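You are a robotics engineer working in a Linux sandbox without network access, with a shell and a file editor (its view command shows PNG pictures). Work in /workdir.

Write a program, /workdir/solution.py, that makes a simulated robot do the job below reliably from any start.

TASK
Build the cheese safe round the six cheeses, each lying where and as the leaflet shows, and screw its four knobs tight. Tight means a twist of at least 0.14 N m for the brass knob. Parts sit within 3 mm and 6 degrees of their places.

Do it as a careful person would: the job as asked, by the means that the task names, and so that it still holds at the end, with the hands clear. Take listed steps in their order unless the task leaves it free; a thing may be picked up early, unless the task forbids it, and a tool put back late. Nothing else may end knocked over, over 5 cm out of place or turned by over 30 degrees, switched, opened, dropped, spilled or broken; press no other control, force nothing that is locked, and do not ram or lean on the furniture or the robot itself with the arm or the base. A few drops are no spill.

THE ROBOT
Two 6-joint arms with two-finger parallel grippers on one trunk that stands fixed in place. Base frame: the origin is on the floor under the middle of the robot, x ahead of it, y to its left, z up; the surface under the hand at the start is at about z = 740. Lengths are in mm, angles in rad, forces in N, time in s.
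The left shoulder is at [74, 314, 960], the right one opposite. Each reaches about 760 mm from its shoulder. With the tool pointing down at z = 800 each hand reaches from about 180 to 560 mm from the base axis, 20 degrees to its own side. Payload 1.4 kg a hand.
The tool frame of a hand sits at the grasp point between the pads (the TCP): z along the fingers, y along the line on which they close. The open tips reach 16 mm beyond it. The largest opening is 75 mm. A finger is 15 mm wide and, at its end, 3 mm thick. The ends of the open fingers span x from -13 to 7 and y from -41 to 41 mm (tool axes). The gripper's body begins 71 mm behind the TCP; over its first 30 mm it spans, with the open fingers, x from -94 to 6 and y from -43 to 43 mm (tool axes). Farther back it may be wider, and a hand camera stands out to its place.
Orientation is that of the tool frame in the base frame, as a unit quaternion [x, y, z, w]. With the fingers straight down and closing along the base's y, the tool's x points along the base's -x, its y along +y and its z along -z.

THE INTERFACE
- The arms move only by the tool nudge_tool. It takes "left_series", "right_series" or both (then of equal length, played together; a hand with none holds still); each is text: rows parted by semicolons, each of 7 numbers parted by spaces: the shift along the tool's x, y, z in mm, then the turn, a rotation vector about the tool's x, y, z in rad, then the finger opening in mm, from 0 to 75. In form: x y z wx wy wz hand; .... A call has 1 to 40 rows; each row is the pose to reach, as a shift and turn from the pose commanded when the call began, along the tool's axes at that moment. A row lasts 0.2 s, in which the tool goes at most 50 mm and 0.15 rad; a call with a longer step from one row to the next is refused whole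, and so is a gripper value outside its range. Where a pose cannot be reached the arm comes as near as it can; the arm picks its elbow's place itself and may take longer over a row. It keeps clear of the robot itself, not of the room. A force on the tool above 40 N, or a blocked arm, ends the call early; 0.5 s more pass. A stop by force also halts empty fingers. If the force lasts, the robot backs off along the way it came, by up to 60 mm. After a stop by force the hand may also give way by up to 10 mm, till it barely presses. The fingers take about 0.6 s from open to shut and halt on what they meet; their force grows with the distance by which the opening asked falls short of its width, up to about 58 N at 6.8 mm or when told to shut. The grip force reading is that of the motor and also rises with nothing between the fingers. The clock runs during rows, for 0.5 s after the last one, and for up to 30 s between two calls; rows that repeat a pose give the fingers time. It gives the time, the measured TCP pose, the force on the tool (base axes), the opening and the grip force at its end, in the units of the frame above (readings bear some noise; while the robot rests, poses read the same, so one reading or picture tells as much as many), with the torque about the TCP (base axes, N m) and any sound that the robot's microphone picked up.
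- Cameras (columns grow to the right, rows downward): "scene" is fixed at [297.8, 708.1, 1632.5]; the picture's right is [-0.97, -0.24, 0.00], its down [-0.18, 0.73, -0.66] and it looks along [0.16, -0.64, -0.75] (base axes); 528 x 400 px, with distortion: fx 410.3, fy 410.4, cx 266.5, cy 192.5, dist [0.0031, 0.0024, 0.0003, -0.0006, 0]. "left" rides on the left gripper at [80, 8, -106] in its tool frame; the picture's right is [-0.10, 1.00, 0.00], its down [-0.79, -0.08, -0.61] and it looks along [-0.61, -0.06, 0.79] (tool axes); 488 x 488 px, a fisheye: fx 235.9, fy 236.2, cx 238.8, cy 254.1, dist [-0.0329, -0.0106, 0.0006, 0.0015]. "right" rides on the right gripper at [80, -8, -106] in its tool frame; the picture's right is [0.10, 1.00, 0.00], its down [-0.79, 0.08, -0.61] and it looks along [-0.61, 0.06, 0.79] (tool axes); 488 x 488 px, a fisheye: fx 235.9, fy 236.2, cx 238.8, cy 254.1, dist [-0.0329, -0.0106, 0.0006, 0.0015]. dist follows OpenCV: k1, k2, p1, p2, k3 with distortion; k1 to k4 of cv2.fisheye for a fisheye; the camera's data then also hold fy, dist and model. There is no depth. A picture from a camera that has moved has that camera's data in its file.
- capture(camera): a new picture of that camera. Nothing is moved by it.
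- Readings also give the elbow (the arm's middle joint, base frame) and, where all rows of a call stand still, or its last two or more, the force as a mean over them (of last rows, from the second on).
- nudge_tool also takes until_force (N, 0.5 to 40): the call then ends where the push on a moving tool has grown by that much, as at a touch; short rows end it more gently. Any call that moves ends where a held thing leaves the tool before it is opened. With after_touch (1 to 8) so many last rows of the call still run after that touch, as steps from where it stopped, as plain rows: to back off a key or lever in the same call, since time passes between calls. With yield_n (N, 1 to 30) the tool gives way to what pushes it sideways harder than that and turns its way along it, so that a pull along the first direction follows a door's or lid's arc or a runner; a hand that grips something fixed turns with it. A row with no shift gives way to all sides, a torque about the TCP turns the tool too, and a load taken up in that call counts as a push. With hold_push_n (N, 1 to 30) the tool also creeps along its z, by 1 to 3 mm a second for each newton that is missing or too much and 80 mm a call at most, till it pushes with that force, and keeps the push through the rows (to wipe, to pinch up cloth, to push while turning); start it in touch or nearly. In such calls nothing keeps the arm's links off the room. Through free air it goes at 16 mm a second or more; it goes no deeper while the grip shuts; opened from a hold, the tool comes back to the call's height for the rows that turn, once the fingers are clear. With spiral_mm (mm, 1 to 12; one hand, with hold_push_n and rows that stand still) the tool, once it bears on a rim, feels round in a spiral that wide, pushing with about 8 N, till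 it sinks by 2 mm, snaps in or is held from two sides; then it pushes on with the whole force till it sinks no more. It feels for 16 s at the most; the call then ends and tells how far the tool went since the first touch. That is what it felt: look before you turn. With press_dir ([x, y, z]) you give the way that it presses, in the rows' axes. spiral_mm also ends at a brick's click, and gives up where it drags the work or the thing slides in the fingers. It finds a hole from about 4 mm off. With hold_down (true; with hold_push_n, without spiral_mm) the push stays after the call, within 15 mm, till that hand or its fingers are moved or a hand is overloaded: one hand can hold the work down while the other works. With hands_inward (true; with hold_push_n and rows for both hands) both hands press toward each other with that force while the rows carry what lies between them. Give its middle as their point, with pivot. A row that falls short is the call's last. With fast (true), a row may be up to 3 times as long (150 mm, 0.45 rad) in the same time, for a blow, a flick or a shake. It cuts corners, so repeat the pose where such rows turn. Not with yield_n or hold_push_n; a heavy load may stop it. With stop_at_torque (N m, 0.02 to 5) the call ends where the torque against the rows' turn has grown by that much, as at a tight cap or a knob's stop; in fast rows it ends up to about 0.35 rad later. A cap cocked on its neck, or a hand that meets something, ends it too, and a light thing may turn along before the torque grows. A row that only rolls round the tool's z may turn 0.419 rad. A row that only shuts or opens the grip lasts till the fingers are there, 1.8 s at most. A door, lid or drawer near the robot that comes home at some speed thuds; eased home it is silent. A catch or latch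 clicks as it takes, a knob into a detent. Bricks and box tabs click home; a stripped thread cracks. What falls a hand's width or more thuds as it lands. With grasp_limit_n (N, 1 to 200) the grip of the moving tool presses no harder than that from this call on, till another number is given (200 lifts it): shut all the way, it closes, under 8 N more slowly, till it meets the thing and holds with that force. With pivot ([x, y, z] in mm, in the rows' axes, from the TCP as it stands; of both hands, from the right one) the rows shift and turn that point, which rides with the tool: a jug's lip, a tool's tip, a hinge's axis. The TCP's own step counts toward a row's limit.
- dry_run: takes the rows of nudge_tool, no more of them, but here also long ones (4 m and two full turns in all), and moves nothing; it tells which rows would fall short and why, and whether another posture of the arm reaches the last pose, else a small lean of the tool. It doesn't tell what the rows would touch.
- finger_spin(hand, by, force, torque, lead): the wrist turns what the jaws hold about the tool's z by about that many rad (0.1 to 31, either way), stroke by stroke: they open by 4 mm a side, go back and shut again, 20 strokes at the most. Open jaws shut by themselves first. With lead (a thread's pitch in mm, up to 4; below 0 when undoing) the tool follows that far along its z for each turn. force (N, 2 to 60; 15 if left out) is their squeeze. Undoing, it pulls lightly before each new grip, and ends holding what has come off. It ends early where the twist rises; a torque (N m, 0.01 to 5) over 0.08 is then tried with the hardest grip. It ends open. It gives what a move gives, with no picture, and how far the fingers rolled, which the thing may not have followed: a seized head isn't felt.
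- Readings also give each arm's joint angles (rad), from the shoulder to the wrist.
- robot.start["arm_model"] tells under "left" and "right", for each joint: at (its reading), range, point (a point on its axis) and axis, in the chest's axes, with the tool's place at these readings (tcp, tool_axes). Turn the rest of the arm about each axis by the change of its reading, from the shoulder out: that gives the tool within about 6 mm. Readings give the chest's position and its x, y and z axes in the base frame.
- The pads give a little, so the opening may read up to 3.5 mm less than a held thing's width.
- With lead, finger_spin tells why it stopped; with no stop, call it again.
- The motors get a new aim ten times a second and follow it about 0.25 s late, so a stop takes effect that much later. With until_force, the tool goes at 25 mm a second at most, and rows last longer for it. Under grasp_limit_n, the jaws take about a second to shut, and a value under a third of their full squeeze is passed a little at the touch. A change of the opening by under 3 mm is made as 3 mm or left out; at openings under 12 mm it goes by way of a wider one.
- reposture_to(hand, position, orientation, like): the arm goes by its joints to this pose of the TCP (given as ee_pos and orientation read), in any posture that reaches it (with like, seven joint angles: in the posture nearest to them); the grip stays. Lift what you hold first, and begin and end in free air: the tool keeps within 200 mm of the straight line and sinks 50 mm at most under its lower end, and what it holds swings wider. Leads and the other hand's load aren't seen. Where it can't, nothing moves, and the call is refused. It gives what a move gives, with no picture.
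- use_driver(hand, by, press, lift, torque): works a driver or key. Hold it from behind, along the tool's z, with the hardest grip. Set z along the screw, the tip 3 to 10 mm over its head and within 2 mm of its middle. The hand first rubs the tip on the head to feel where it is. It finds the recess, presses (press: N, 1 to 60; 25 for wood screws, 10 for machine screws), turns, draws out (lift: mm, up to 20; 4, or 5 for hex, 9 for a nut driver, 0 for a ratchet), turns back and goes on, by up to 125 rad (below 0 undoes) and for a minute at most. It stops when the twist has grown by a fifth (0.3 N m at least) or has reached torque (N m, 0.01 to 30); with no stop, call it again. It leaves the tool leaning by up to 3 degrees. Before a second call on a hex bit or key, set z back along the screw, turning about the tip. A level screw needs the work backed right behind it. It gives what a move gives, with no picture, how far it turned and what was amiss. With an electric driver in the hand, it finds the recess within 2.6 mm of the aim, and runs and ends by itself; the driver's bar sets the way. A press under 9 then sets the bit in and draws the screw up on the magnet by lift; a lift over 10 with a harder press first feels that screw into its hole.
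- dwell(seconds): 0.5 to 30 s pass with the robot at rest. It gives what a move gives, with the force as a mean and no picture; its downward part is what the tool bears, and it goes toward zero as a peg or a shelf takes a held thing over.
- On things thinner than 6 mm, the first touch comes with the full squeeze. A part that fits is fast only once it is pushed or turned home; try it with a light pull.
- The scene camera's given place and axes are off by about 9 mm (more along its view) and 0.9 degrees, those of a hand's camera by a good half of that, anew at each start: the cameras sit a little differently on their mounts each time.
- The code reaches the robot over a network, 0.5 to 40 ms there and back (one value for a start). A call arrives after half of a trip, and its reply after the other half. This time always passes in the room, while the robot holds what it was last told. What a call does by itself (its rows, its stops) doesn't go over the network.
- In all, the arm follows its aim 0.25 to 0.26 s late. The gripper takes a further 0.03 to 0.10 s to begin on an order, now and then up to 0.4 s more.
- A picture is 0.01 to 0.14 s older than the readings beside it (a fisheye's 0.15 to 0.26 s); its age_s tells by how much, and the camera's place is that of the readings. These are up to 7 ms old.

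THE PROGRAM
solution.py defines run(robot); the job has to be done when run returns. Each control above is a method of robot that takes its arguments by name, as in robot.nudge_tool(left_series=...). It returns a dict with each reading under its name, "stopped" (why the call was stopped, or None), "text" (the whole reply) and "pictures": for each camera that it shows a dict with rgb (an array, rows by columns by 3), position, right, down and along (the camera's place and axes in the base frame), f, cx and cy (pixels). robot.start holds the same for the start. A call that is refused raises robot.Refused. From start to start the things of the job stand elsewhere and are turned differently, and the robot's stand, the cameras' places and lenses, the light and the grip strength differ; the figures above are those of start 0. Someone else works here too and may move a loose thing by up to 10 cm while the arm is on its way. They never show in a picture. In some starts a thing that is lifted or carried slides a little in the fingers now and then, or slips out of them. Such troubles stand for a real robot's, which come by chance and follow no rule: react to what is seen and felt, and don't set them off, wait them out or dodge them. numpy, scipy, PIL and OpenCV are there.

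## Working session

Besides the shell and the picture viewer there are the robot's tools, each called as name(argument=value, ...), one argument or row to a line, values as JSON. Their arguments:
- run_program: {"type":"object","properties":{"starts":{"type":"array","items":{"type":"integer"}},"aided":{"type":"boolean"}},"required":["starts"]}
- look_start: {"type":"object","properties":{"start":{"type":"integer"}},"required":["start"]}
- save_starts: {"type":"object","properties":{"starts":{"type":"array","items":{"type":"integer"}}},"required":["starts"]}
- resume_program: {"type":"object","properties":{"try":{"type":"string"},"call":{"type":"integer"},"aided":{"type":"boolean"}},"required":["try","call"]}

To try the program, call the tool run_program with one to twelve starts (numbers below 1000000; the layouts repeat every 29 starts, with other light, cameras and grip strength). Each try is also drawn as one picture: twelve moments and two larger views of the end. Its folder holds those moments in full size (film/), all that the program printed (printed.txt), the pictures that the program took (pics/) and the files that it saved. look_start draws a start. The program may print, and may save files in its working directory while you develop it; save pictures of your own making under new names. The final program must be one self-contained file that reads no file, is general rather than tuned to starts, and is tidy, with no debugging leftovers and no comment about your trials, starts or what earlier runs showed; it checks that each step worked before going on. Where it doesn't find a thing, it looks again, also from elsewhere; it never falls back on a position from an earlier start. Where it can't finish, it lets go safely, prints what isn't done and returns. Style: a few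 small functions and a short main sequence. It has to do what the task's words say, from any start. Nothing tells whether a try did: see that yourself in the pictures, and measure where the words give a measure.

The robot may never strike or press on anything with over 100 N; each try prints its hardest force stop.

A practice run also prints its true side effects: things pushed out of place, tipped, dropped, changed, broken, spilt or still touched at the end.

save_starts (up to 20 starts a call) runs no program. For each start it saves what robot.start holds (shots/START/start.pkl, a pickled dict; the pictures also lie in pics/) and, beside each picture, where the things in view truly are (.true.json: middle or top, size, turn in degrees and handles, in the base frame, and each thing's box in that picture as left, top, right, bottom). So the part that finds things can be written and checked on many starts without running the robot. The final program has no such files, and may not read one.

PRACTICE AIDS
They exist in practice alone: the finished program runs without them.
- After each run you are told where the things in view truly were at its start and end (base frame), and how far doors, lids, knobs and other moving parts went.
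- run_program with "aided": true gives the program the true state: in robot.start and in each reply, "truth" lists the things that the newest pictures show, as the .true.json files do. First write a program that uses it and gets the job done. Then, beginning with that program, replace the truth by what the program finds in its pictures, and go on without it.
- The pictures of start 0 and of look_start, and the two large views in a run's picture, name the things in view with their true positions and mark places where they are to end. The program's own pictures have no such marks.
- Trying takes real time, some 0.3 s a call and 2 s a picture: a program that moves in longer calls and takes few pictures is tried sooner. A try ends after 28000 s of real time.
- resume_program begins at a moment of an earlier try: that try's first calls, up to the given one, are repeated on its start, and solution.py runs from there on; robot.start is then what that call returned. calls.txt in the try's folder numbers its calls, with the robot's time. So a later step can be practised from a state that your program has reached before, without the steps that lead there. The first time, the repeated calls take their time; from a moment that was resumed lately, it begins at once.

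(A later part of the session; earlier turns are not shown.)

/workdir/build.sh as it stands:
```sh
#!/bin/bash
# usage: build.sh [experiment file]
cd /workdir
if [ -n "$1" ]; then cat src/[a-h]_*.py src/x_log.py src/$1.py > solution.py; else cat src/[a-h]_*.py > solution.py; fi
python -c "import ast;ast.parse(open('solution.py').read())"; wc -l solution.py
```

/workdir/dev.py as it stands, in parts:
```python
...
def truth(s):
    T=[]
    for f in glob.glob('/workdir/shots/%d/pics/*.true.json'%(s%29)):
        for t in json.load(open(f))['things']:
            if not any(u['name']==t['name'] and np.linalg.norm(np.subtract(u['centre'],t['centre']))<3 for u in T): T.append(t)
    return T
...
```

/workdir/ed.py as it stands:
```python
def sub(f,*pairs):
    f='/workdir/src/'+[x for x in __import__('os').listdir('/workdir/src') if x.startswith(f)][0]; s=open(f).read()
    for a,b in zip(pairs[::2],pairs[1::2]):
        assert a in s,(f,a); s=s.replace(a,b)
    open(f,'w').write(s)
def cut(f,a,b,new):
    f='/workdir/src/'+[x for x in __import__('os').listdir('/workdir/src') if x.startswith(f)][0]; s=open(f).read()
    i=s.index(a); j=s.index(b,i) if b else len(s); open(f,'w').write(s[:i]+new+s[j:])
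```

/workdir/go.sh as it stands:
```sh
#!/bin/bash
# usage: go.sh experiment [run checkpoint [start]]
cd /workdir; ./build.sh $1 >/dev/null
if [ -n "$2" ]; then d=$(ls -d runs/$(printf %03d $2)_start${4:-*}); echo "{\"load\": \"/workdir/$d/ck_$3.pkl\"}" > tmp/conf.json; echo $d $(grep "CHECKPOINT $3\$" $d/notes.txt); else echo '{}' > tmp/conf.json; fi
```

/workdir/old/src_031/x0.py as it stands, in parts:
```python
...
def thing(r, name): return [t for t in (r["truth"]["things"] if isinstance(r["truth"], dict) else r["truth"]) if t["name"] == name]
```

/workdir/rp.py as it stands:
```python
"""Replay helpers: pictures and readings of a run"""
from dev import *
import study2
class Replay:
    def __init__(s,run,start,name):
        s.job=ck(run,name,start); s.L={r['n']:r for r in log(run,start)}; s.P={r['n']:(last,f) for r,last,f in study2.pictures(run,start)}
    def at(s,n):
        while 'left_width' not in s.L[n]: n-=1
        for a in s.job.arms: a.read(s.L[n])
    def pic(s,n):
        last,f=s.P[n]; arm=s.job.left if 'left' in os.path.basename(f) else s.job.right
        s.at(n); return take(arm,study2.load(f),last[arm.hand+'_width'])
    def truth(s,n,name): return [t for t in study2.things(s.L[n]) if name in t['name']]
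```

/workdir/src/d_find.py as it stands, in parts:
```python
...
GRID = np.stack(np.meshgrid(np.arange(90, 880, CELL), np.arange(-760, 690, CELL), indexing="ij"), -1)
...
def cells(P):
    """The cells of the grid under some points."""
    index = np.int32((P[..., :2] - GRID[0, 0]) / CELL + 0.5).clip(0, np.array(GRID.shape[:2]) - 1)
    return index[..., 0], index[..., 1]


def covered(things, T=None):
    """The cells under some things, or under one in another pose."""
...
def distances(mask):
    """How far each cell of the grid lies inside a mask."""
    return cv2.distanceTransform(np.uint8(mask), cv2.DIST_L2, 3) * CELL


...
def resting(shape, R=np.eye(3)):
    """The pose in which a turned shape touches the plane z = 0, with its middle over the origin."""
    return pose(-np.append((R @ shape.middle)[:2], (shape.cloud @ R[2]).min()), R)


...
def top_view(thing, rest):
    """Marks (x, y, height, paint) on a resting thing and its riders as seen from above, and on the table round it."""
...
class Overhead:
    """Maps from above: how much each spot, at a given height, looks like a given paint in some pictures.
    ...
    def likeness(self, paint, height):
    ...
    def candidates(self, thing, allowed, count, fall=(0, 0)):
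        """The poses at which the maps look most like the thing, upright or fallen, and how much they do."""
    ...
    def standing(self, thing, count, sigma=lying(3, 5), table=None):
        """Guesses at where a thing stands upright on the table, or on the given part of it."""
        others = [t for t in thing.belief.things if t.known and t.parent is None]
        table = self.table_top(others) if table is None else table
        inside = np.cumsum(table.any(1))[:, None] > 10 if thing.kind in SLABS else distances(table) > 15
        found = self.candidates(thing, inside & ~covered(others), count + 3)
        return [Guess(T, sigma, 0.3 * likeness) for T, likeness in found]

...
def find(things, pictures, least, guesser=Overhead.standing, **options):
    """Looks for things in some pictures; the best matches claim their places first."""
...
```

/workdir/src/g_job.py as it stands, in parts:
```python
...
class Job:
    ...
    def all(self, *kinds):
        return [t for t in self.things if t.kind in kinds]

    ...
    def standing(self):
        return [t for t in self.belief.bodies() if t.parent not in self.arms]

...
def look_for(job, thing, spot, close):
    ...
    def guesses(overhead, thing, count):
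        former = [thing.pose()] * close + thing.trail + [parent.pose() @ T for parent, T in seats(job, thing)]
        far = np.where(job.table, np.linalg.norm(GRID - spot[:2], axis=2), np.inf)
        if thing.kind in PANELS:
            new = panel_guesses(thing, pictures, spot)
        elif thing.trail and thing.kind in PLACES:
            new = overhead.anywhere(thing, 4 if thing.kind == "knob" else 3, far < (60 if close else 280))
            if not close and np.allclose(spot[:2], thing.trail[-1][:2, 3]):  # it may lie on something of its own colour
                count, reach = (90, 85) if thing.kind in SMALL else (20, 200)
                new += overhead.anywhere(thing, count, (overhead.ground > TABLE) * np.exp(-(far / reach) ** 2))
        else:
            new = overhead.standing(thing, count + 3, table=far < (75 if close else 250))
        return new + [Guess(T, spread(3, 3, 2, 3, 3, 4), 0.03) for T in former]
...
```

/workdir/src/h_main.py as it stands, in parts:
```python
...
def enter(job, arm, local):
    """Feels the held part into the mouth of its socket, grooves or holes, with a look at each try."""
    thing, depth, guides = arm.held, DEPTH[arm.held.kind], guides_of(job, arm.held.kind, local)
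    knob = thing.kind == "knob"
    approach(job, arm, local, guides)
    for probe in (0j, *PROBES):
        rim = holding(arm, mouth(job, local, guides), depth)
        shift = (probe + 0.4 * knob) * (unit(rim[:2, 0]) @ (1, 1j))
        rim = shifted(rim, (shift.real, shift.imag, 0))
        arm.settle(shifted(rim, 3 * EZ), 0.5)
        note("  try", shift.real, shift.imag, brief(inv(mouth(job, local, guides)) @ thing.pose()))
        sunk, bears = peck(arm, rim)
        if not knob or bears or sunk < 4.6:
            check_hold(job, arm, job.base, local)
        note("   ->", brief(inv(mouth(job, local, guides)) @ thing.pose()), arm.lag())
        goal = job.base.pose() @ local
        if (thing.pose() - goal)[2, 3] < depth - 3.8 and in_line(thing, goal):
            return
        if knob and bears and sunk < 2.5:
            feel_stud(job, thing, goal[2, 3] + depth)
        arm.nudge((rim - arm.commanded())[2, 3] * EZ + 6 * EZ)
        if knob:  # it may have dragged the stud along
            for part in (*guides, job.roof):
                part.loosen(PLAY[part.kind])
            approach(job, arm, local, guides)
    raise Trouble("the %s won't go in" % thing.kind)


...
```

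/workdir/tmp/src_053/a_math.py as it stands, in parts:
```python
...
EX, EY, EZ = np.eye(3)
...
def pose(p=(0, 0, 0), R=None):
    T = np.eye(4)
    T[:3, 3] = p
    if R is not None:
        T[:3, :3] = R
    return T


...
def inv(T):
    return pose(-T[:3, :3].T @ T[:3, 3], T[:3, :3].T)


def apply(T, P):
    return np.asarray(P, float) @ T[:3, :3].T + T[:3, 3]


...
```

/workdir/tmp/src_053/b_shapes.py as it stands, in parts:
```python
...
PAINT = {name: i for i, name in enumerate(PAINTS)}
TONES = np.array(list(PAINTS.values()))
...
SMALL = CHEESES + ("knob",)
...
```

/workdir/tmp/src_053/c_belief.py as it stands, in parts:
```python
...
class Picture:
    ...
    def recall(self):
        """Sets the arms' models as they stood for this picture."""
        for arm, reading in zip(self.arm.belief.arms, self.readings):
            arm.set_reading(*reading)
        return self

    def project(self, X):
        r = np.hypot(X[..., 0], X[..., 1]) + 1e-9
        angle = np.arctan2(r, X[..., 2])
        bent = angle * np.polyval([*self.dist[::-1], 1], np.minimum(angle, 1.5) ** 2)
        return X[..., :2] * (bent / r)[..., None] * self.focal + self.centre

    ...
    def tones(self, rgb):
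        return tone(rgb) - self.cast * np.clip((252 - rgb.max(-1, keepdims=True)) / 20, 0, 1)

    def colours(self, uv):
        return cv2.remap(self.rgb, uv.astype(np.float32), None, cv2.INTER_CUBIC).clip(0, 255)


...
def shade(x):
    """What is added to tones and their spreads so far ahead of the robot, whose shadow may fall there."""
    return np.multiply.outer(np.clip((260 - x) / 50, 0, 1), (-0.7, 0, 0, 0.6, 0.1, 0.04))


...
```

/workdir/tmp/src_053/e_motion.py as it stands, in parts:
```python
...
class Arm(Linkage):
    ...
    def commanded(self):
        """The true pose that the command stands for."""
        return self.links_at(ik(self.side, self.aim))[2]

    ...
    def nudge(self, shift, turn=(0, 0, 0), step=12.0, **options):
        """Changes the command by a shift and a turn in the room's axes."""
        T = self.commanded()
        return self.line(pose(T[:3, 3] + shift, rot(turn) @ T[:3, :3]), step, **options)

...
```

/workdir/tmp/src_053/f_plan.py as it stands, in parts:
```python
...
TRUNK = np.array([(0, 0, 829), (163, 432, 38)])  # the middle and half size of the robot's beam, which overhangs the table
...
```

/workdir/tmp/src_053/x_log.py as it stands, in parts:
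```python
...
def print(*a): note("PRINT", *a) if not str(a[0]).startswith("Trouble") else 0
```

```bash
cd /workdir && export OMP_NUM_THREADS=1 && python - <<'EOF'
from ed import *
sub('h_','arm.nudge((rim - arm.commanded())[2, 3] * EZ + 6 * EZ)','arm.nudge(((rim - arm.commanded())[2, 3] + (16 if knob else 6)) * EZ)')
EOF
python tmp/pk3.py 48 49 50 51 52 53 | head -6 | cut -c1-200; sed -n 8,110p src/f_plan.py
```

```text
-40 -5 3 tries [2, 2, 1] first 0.33 final uv mean [-0.11 -0.27] sd [0.56 0.18]
-5 5 1 tries [1] first 1.00 final uv mean [0. 0.] sd [0. 0.]
5 15 6 tries [7, 4, 3, 2, 1, 1] first 0.33 final uv mean [-0.94  0.19] sd [1.04 0.4 ]
15 25 65 tries [36, 36, 8, 7, 6, 3, 3, 3, 2, 2, 2, 2, 2, 2] first 0.65 final uv mean [-0.51 -0.01] sd [0.79 0.38]
25 35 40 tries [13, 7, 4, 4, 3, 2, 2, 2, 2, 2, 1, 1, 1, 1] first 0.75 final uv mean [-0.54 -0.01] sd [0.79 0.57]
35 70 12 tries [6, 2, 2, 2, 1, 1, 1, 1, 1, 1, 1, 1] first 0.67 final uv mean [-0.41 -0.01] sd [0.74 0.51]
FINGER_GAP = 5.0
UPRIGHT = 8 * DEG


class Grasps(namedtuple("Grasps", "kind pick held width cost")):
    """One or many ways to hold a thing: tool poses in its frame, as it is taken and once it is lifted."""

    def only(self, index):
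        return Grasps(self.kind, *(column[index] for column in self[1:]))

    def taking(self, arm, T, terrain=None):
        """What it costs to take the thing by each grasp, from one pose or from many."""
        tools = T[..., None, :, :] @ self.pick
        cost = self.cost + awkwardness(arm, tools, self.width + 2 * FINGER_GAP, LIFT.get(self.kind, 10), terrain)
        if terrain and self.kind in PANELS:  # no neighbour may come between the fingers as well
            tips = 16 * EZ + np.multiply.outer(self.width, np.linspace(-0.6 * EY, 0.6 * EY, 7))
            cost[terrain.clearance(placed(tips, tools), -10) < 4] = np.inf
        return cost

    def leaving(self, arm, goals, terrain=None, rise=None):
        return awkwardness(arm, goals @ self.held, self.width + 6, rise or DROP.get(self.kind, 35), terrain)


def pinch(point, yaw, tilt, lean=0.0):
    """The tool pose that puts the pads' ends round a point."""
    return pose(point, tool_frame(yaw * DEG, tilt * DEG, lean * DEG)) @ pose(-10 * EZ)


def side_grasps(height, sides, skew_cost=0, tilts=(-30, -25, *range(-20, 41, 10), 45, 50, 55, 60)):
    """Grasps across upright sides, each given as (yaw, width, x, y). A skewed grasp turns the thing as it shuts."""
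    skews = (0, -20, 20) if skew_cost else (0,)
    for (yaw, width, x, y), half_turn, tilt, skew in itertools.product(sides, (0, 180), tilts, skews):
        point = (x, y, max(height, 4.2 + 6 * np.cos(tilt * DEG) + 6.5 * abs(np.sin(tilt * DEG)), 20 * (tilt == 55)))
        yield (pinch(point, yaw + half_turn + skew, tilt), pinch(point, yaw + half_turn, tilt),
               width * (1 + abs(skew) / 75), ((tilt - 15) / 30) ** 2 + skew_cost * bool(skew) + 10 * (tilt == 55))


def round_grasps(height, width):
    return side_grasps(height, [(yaw, width, 0, 0) for yaw in range(0, 180, 15)])


def log_grasps():
    for yaw, tilt, lean, y in itertools.product((90, 270), range(-20, 51, 10), range(-24, 25, 12), (0, -11, 11)):
        tool = pose((0, y, 13.2), rot(lean * DEG * EY)) @ pinch((0, 0, 1.8 + abs(lean) / 5), yaw, tilt)
        yield tool, tool, 32, ((tilt - 15) / 30) ** 2 + (lean / 10) ** 2 + abs(y) / 20


def panel_grasps():
    """Pinches on the top bar. They lean no more than a panel can in the rack without jamming."""
    for yaw, tilt, lean, x in itertools.product((0, 180), range(-20, 61, 10), (0, -2.5, 2.5), (0, -25, 25)):
        point = (x, 0, PANEL_HEIGHT - 12)
        yield (pose(point, rot(lean * DEG * EX)) @ pinch((0, 0, 0), yaw, tilt), pinch(point, yaw, tilt), 8,
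               ((tilt - 15) / 30) ** 2 + abs(lean) / 4 + abs(x) / 12)


def base_grasps(depth=8):
    """Pinches on the base's walls, with the corner of one fingertip wedged in a socket."""
    for (x, y), yaw, tilt in itertools.product(CORNERS, range(0, 360, 90), range(15, 51, 5)):
        out = np.sign((x, y)) * 14.25 * ((1, 0) if yaw % 180 else (0, 1))
        corner = flat(x + out[0], y + out[1], BASE_TOP - depth, yaw * DEG) @ pose(depth * (np.tan(min(tilt, 45) * DEG) - 1) * EX)
        tool = corner @ pose(R=tool_frame(0, tilt * DEG)) @ pose((-6, 0, -16))
        yield tool, tool, 11.5, ((tilt - 35) / 12) ** 2


def rack_grasps():
    """Pinches on the wall of the panel rack, with one finger in an outer slot; a short panel leaves its ends free."""
    for x, side, yaw, tilt, lean in itertools.product((-78, -40, 0, 40, 78), (-1, 1), (0, 180), (10, 25, 42, 52), range(-30, 31, 6)):
        tips = pose((x, side * (70.5 - abs(lean) / 12), RACK_TOP - 5), rot(lean * DEG * EX))
        tool = tips @ pinch((0, 0, 0), yaw, tilt) @ pose(-6 * EZ)
        yield tool, tool, 14, (lean / 12) ** 2 + (x / 50) ** 2 + 3 * (tilt > 45)


GRASPS = {kind: Grasps(kind, *map(np.array, zip(*grasps))) for kind, grasps in {
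    "white": round_grasps(13, 46), "yellow": round_grasps(11, 46), "knob": round_grasps(11, 22),
    "roof": round_grasps(21, 23), "log": log_grasps(), "short": panel_grasps(), "long": panel_grasps(),
    "square": side_grasps(10, [(0, 46, 0, 0), (90, 46, 0, 0)], skew_cost=5),
    "pyramid": side_grasps(9, [(0, 46, 0, 0), (90, 46, 0, 0)], skew_cost=5),
    "heart": side_grasps(10, [(90, 50, 0, 8)], skew_cost=13),
    "shelf": side_grasps(SHELF_TOP - 8, [(0, 49, 0, 0)]),
    "post": side_grasps(POST_HEIGHT - 28, [(0, 26, 0, 0), (90, 26, 0, 0)]),
    "base": base_grasps(), "panel rack": rack_grasps()}.items()}


def across(height, width, count=2, axis=EZ):
    return [((0, 0, height), rot(k * np.pi / count * axis) @ EX, width) for k in range(count)]


def edge_grasps(half):
    """Pinches on any edge of a fallen panel. If they lean, one finger only reaches under the edge, to raise it."""
    edges = [(pose((x, 0, PANEL_HEIGHT)), tilt) for x in np.linspace(12 - half, half - 12, 7) for tilt in range(-20, 61, 20)]
    edges += [(pose((-half, 0, z), rot(-90 * DEG * EY)), tilt) for z in (54, 75, 96) for tilt in (-50, -35, -20, -8)]
    leans = [(0, 12)] + [(side * lean * DEG, depth) for side in (1, -1) for lean in (15, 28, 40, 50) for depth in (12, 7)]
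    for (edge, tilt), (lean, depth), turn in itertools.product(edges, leans, HALF_TURNS):
        side, opening = np.sign(lean), 4 + (11 + (depth + 7) * abs(np.sin(lean))) / np.cos(lean)
        held, hinge = edge @ pinch(-12 * EZ, 0, tilt), edge @ pose(-4 * side * EY, rot(-lean * EX))
        tool = hinge @ pinch((0, side * (opening / 2 - 3.5), -depth), 0, tilt) if lean else held
        cost = (tilt / 40) ** 2 + abs(edge[0, 3]) / 30 + 5 * abs(lean) + 12 - depth
        yield turn @ tool, held, max(opening - 2 * FINGER_GAP, 8), cost


HALF_TURNS = [pose(54 * EZ, rot(np.pi * axis)) @ pose(-54 * EZ) for axis in np.eye(4, 3)]  # leave a panel as it was
EDGE_GRASPS = {kind: Grasps(kind, *map(np.array, zip(*edge_grasps(SHAPES[kind].high[0])))) for kind in PANELS}
PINCHES = {  # where a fallen thing can be pinched: a point, the line on which the fingers close, and the width
```

```bash
cd /workdir && export OMP_NUM_THREADS=1 && ./build.sh x2 && nproc && (timeout 500 python fake.py 53 158 2>&1 | tail -5 | cut -c1-200) ; cat > tmp/t1.py <<'EOF'
import sys; sys.path.insert(0,'/workdir')
from rp import *
import dev
dev.note=lambda *a: print(*[str(x)[:300] for x in a])
R=Replay(53,159,'survey'); job=R.job
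ns=sorted(R.P)[:12]
pics=[R.pic(n) for n in ns]
log_=job.all('log')[0]
find([log_],pics,0.55); print(log_.known)
R=Replay(53,159,'look31'); job=R.job; log_=job.all('log')[0]
ns=[n for n in sorted(R.P) if 27<n<=31]; print(ns); pics=[R.pic(n) for n in ns]
spot=np.array([270,-100,740]); far=np.where(job.table,np.linalg.norm(GRID-spot[:2],axis=2),np.inf)
find([log_],pics,0.35,lambda o,t,c:o.standing(t,c+3,table=far<250)); print(log_.known, distances(job.table)[cells(np.array([186,32.]))])
EOF
python tmp/t1.py 2>&1 | sed 's/np.float64//g; s/array//g' | cut -c1-300
```

```text
2794 solution.py
1
158 ok picks 25 sim 1539 cpu 142 MB 296 ['site [649.5 -68.  740.   -0.   -0.   -2.2] 297.7 -> [386.  -4. 740.   0.   0. -90.] 38.8 766', 'PULL 1 (np.int64(100), np.int64(4)) 1.2', 'site [596.8 -55.2 7
  offers [('log', (0.36), ([802., 159., 740.]), 0, 165), ('log', (0.36), ([806., 304., 740.]), 0, -175), ('log', (0.0), ([ 129., -589.,  740.]), 0, 0), ('log', (0.0), ([ 126., -568.,  740.]), 0, 0)]
False
[29, 31]
  offers [('log', (0.38), ([130.,  45., 740.]), 0, 7), ('log', (0.36), ([211.,  33., 740.]), 0, 148), ('log', (0.36), ([128.,  61., 740.]), 0, 5), ('log', (0.36), ([130.,  26., 740.]), 0, -2), ('log', (0.34), ([132.,  82., 740.]), 0, 
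True 71.625
```

```bash
cd /workdir && export OMP_NUM_THREADS=1 && cat > tmp/t1.py <<'EOF'
import sys; sys.path.insert(0,'/workdir')
from rp import *
import dev
R=Replay(53,159,'look31'); job=R.job; log_=job.all('log')[0]
ns=[n for n in sorted(R.P) if 27<n<=31]; pics=[R.pic(n) for n in ns]
tr=[t for t in truth(159) if 'log' in t['name']][0]; print(tr)
o=Overhead(pics)
ins,ar=top_view(log_,resting(log_.shape))
print(Counter((h,p) for _,_,h,p in ins), Counter((h,p) for _,_,h,p in ar), PAINT)
ims=[cv2.resize(p.raw[::-1,::-1,::-1],(600,600)) for p in pics]
def m(a):
    a=np.uint8(255*np.clip(a,0,1)); a=np.dstack([a]*3); a[...,2]=np.maximum(a[...,2],120*~job.table); i,j=cells(np.array(tr['centre'][:2])); a=a[:100,j-50:j+50].copy(); a=cv2.resize(a,(400,400),interpolation=cv2.INTER_NEAREST); cv2.circle(a,(202,int(4*i+2)),3,(0,255,0),-1); return a[::-1,::-1]
top=Counter((h,p) for _,_,h,p in ins).most_common(2)
row=np.hstack([m(o.likeness(top[0][0][1],top[0][0][0])),m(o.likeness(top[1][0][1],top[1][0][0])),m(o.likeness(ar[0][3],ar[0][2]))])
cv2.imwrite('tmp/m.png',np.vstack([np.hstack(ims),row]))
for p in pics:
    uv=p.recall().project(apply(inv(p.arm.camera.pose()),np.array([tr['centre']])+(0,0,10))); print(uv,p.tones(p.colours(uv[None])))
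print(TONES[top[0][0][1]], shade(186.))
EOF
python tmp/t1.py 2>&1 | sed 's/np.float64//g; s/array//g' | cut -c1-500; grep -n "^def shade" -A5 src/*.py; grep -n "^TONES\|^PAINT" -A10 src/b_shapes.py | head -40
```

```text
{'name': 'log cheese', 'centre': [186.0, 32.0, 754.0], 'size': [32.0, 72.0, 29.0], 'yaw': -125.0, 'tilt': 0, 'foot_top_z': [740.0, 769.0], 'box': [165, 192, 175, 204]}
Counter({((24.0), 10): 52, ((32.0), 10): 8}) Counter({((16.0), 0): 50}) {'table': 0, 'marble': 1, 'mat': 2, 'hole': 3, 'pine': 4, 'teak': 5, 'brass': 6, 'white': 7, 'yellow': 8, 'orange': 9, 'grey': 10, 'black': 11, 'vague': 12}
[[324.51 208.58]] [[[ 3.98 -0.1  -0.05]]]
[[294.74 200.91]] [[[ 4.11 -0.05 -0.04]]]
[5.15 0.09 0.01 0.3  0.11 0.04] [-0.7   0.    0.    0.6   0.1   0.04]
src/c_belief.py:238:def shade(x):
src/c_belief.py-239-    """What is added to tones and their spreads so far ahead of the robot, whose shadow may fall there."""
src/c_belief.py-240-    return np.multiply.outer(np.clip((260 - x) / 50, 0, 1), (-0.7, 0, 0, 0.6, 0.1, 0.04))
src/c_belief.py-241-
src/c_belief.py-242-
src/c_belief.py-243-def expected(paint, upward, P):
4:PAINTS = {
5-    "table": (4.75, -0.25, 0.02, 0.45, 0.12, 0.04), "marble": (5.33, 0.1, 0.02, 0.3, 0.11, 0.04),
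6-    "mat": (5.15, 0.68, 0.21, 0.3, 0.2, 0.07), "hole": (3.9, 0.35, 0.05, 0.6, 0.4, 0.1),
7-    "pine": (4.85, 0.8, 0.11, 0.42, 0.25, 0.06), "teak": (4.3, 1.2, 0.03, 0.42, 0.33, 0.12),
8-    "brass": (4.4, 1.2, 0.33, 0.7, 0.4, 0.15), "white": (5.45, 0.13, 0.03, 0.3, 0.13, 0.04),
9-    "yellow": (5.0, 1.2, 0.39, 0.35, 0.28, 0.08), "orange": (5.05, 1.05, 0.2, 0.35, 0.28, 0.07),
10-    "grey": (5.15, 0.09, 0.01, 0.3, 0.11, 0.04), "black": (3.6, 0.2, 0.02, 0.55, 0.25, 0.07),
11-    "vague": (4.7, 0.2, 0.04, 0.6, 0.5, 0.1)}
12:PAINT = {name: i for i, name in enumerate(PAINTS)}
13:TONES = np.array(list(PAINTS.values()))
14-
15-
16-def rect(a, b, x=0.0, y=0.0):
17-    return np.array([(-a, -b), (a, -b), (a, b), (-a, b)]) + (x, y)
18-
19-
20-def disc(r, x=0.0, y=0.0, n=20):
21-    a = np.arange(n) * 2 * np.pi / n
22-    return np.column_stack([np.cos(a), np.sin(a)]) * r * (1 + 3.3 / n ** 2) + (x, y)
23-
```

View /workdir/tmp/m.png

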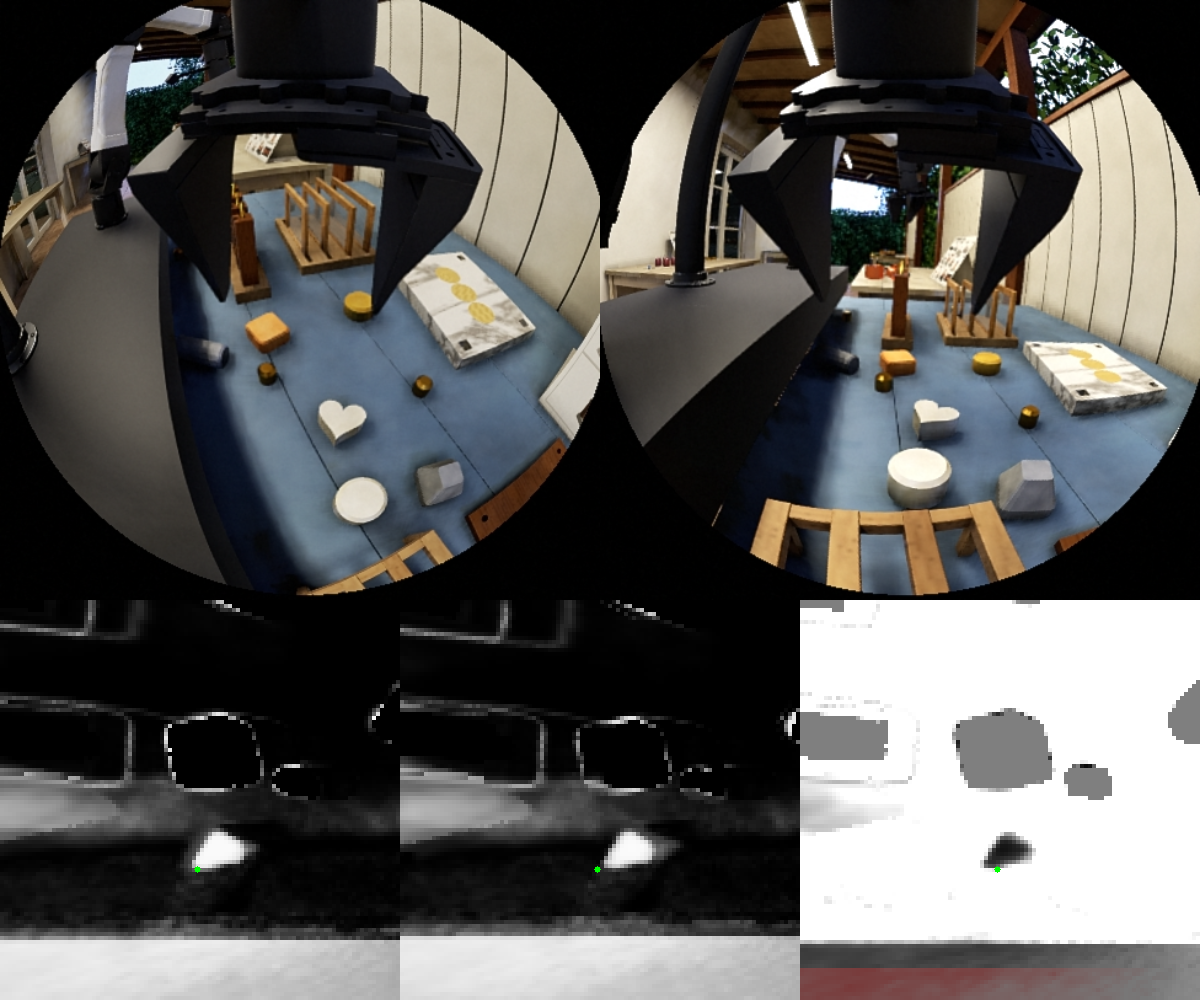

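```bash
cd /workdir && export OMP_NUM_THREADS=1 && grep -n "TRUNK" src/*.py | cut -c1-170; python - <<'EOF'
from ed import *
sub('d_','''else distances(table) > 15
        found = self.candidates(thing, inside & ~covered(others), count + 3)''','''else distances(table) > 15
        found = self.candidates(thing, inside & ~covered(others) & (GRID[..., 0] > TRUNK[1, 0] + 10), count + 3)''')
sub('g_','overhead.standing(thing, count + 3, table','overhead.standing(thing, 30 if thing.kind in SMALL else count, table')
EOF
cat > tmp/t1.py <<'EOF'
import sys; sys.path.insert(0,'/workdir')
from rp import *
import dev
dev.note=lambda *a: print(*[str(x)[:400] for x in a])
R=Replay(53,159,'survey'); job=R.job
ns=sorted(R.P)[:12]
pics=[R.pic(n) for n in ns]
log_=job.all('log')[0]; t=time.time()
find([log_],pics,0.55,lambda o,t,c:o.standing(t,30)); print(log_.known,time.time()-t)
for ck_,a,spot in (('look31',27,(270,-100,740)),('look60',55,(270,150,740))):
  R=Replay(53,159,ck_); job=R.job; log_=job.all('log')[0]
  ns=[n for n in sorted(R.P) if a<n<=int(ck_[4:])]; print(ns); pics=[R.pic(n) for n in ns]
  spot=np.array(spot); far=np.where(job.table,np.linalg.norm(GRID-spot[:2],axis=2),np.inf)
  find([log_],pics,0.35,lambda o,t,c:o.standing(t,30,table=far<250)); print(log_.known)
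print(sorted((round(t['centre'][0]),t['name']) for s in range(29) for t in truth(s))[:8])
EOF
python tmp/t1.py 2>&1 | sed 's/np.float64//g; s/array//g' | cut -c1-300
```

```text
src/f_plan.py:149:TRUNK = np.array([(0, 0, 829), (163, 432, 38)])  # the middle and half size of the robot's beam, which overhangs the table
src/f_plan.py:165:        to_trunk = np.max([np.abs(P[..., k] - TRUNK[0, k]) - TRUNK[1, k] for k in range(3)], 0).min(-1).clip(0)
src/g_job.py:136:    slant = np.abs(np.linalg.norm(unit(eyes - spot)[:, :2], axis=1) - 0.5) + (eyes[:, 0] < TRUNK[1, 0] + 10)
  offers [('log', (0.45), ([206.,  40., 740.]), 0, 162), ('log', (0.38), ([808., 188., 740.]), 0, 174), ('log', (0.38), ([806., 348., 740.]), 0, 179), ('log', (0.38), ([809.,  32., 740.]), 0, 166), ('log', (0.37), ([810., 286., 740.]), 0, 168)]
False 6.677400827407837
[29, 31]
  offers [('log', (0.47), ([175.,  29., 740.]), 0, 62), ('log', (0.47), ([208.,  35., 740.]), 0, -4), ('log', (0.45), ([221., 125., 740.]), 0, 175), ('log', (0.46), ([207.,   8., 740.]), 0, 6), ('log', (0.45), ([211.,  54., 740.]), 0, 153)]
True
[58, 60]
  offers [('log', (0.59), ([180.,  32., 740.]), 0, 57), ('log', (0.58), ([179., 336., 740.]), 0, 0), ('log', (0.56), ([171., 346., 740.]), 0, 111), ('log', (0.5), ([174.,  13., 740.]), 0, 104), ('log', (0.53), ([176., 323., 740.]), 0, 37)]
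True
[(186, 'log cheese'), (218, 'round white cheese'), (220, 'round white cheese'), (224, 'log cheese'), (224, 'pyramid cheese'), (226, 'round white cheese'), (230, 'heart cheese'), (232, 'round yellow cheese')]
```

```bash
cd /workdir && export OMP_NUM_THREADS=1 && python - <<'EOF'
from ed import *
sub('d_','(GRID[..., 0] > TRUNK[1, 0] + 10)','(GRID[..., 0] > TRUNK[1, 0] - 5)')
EOF
./go.sh x6
```

```text
(no output)
```

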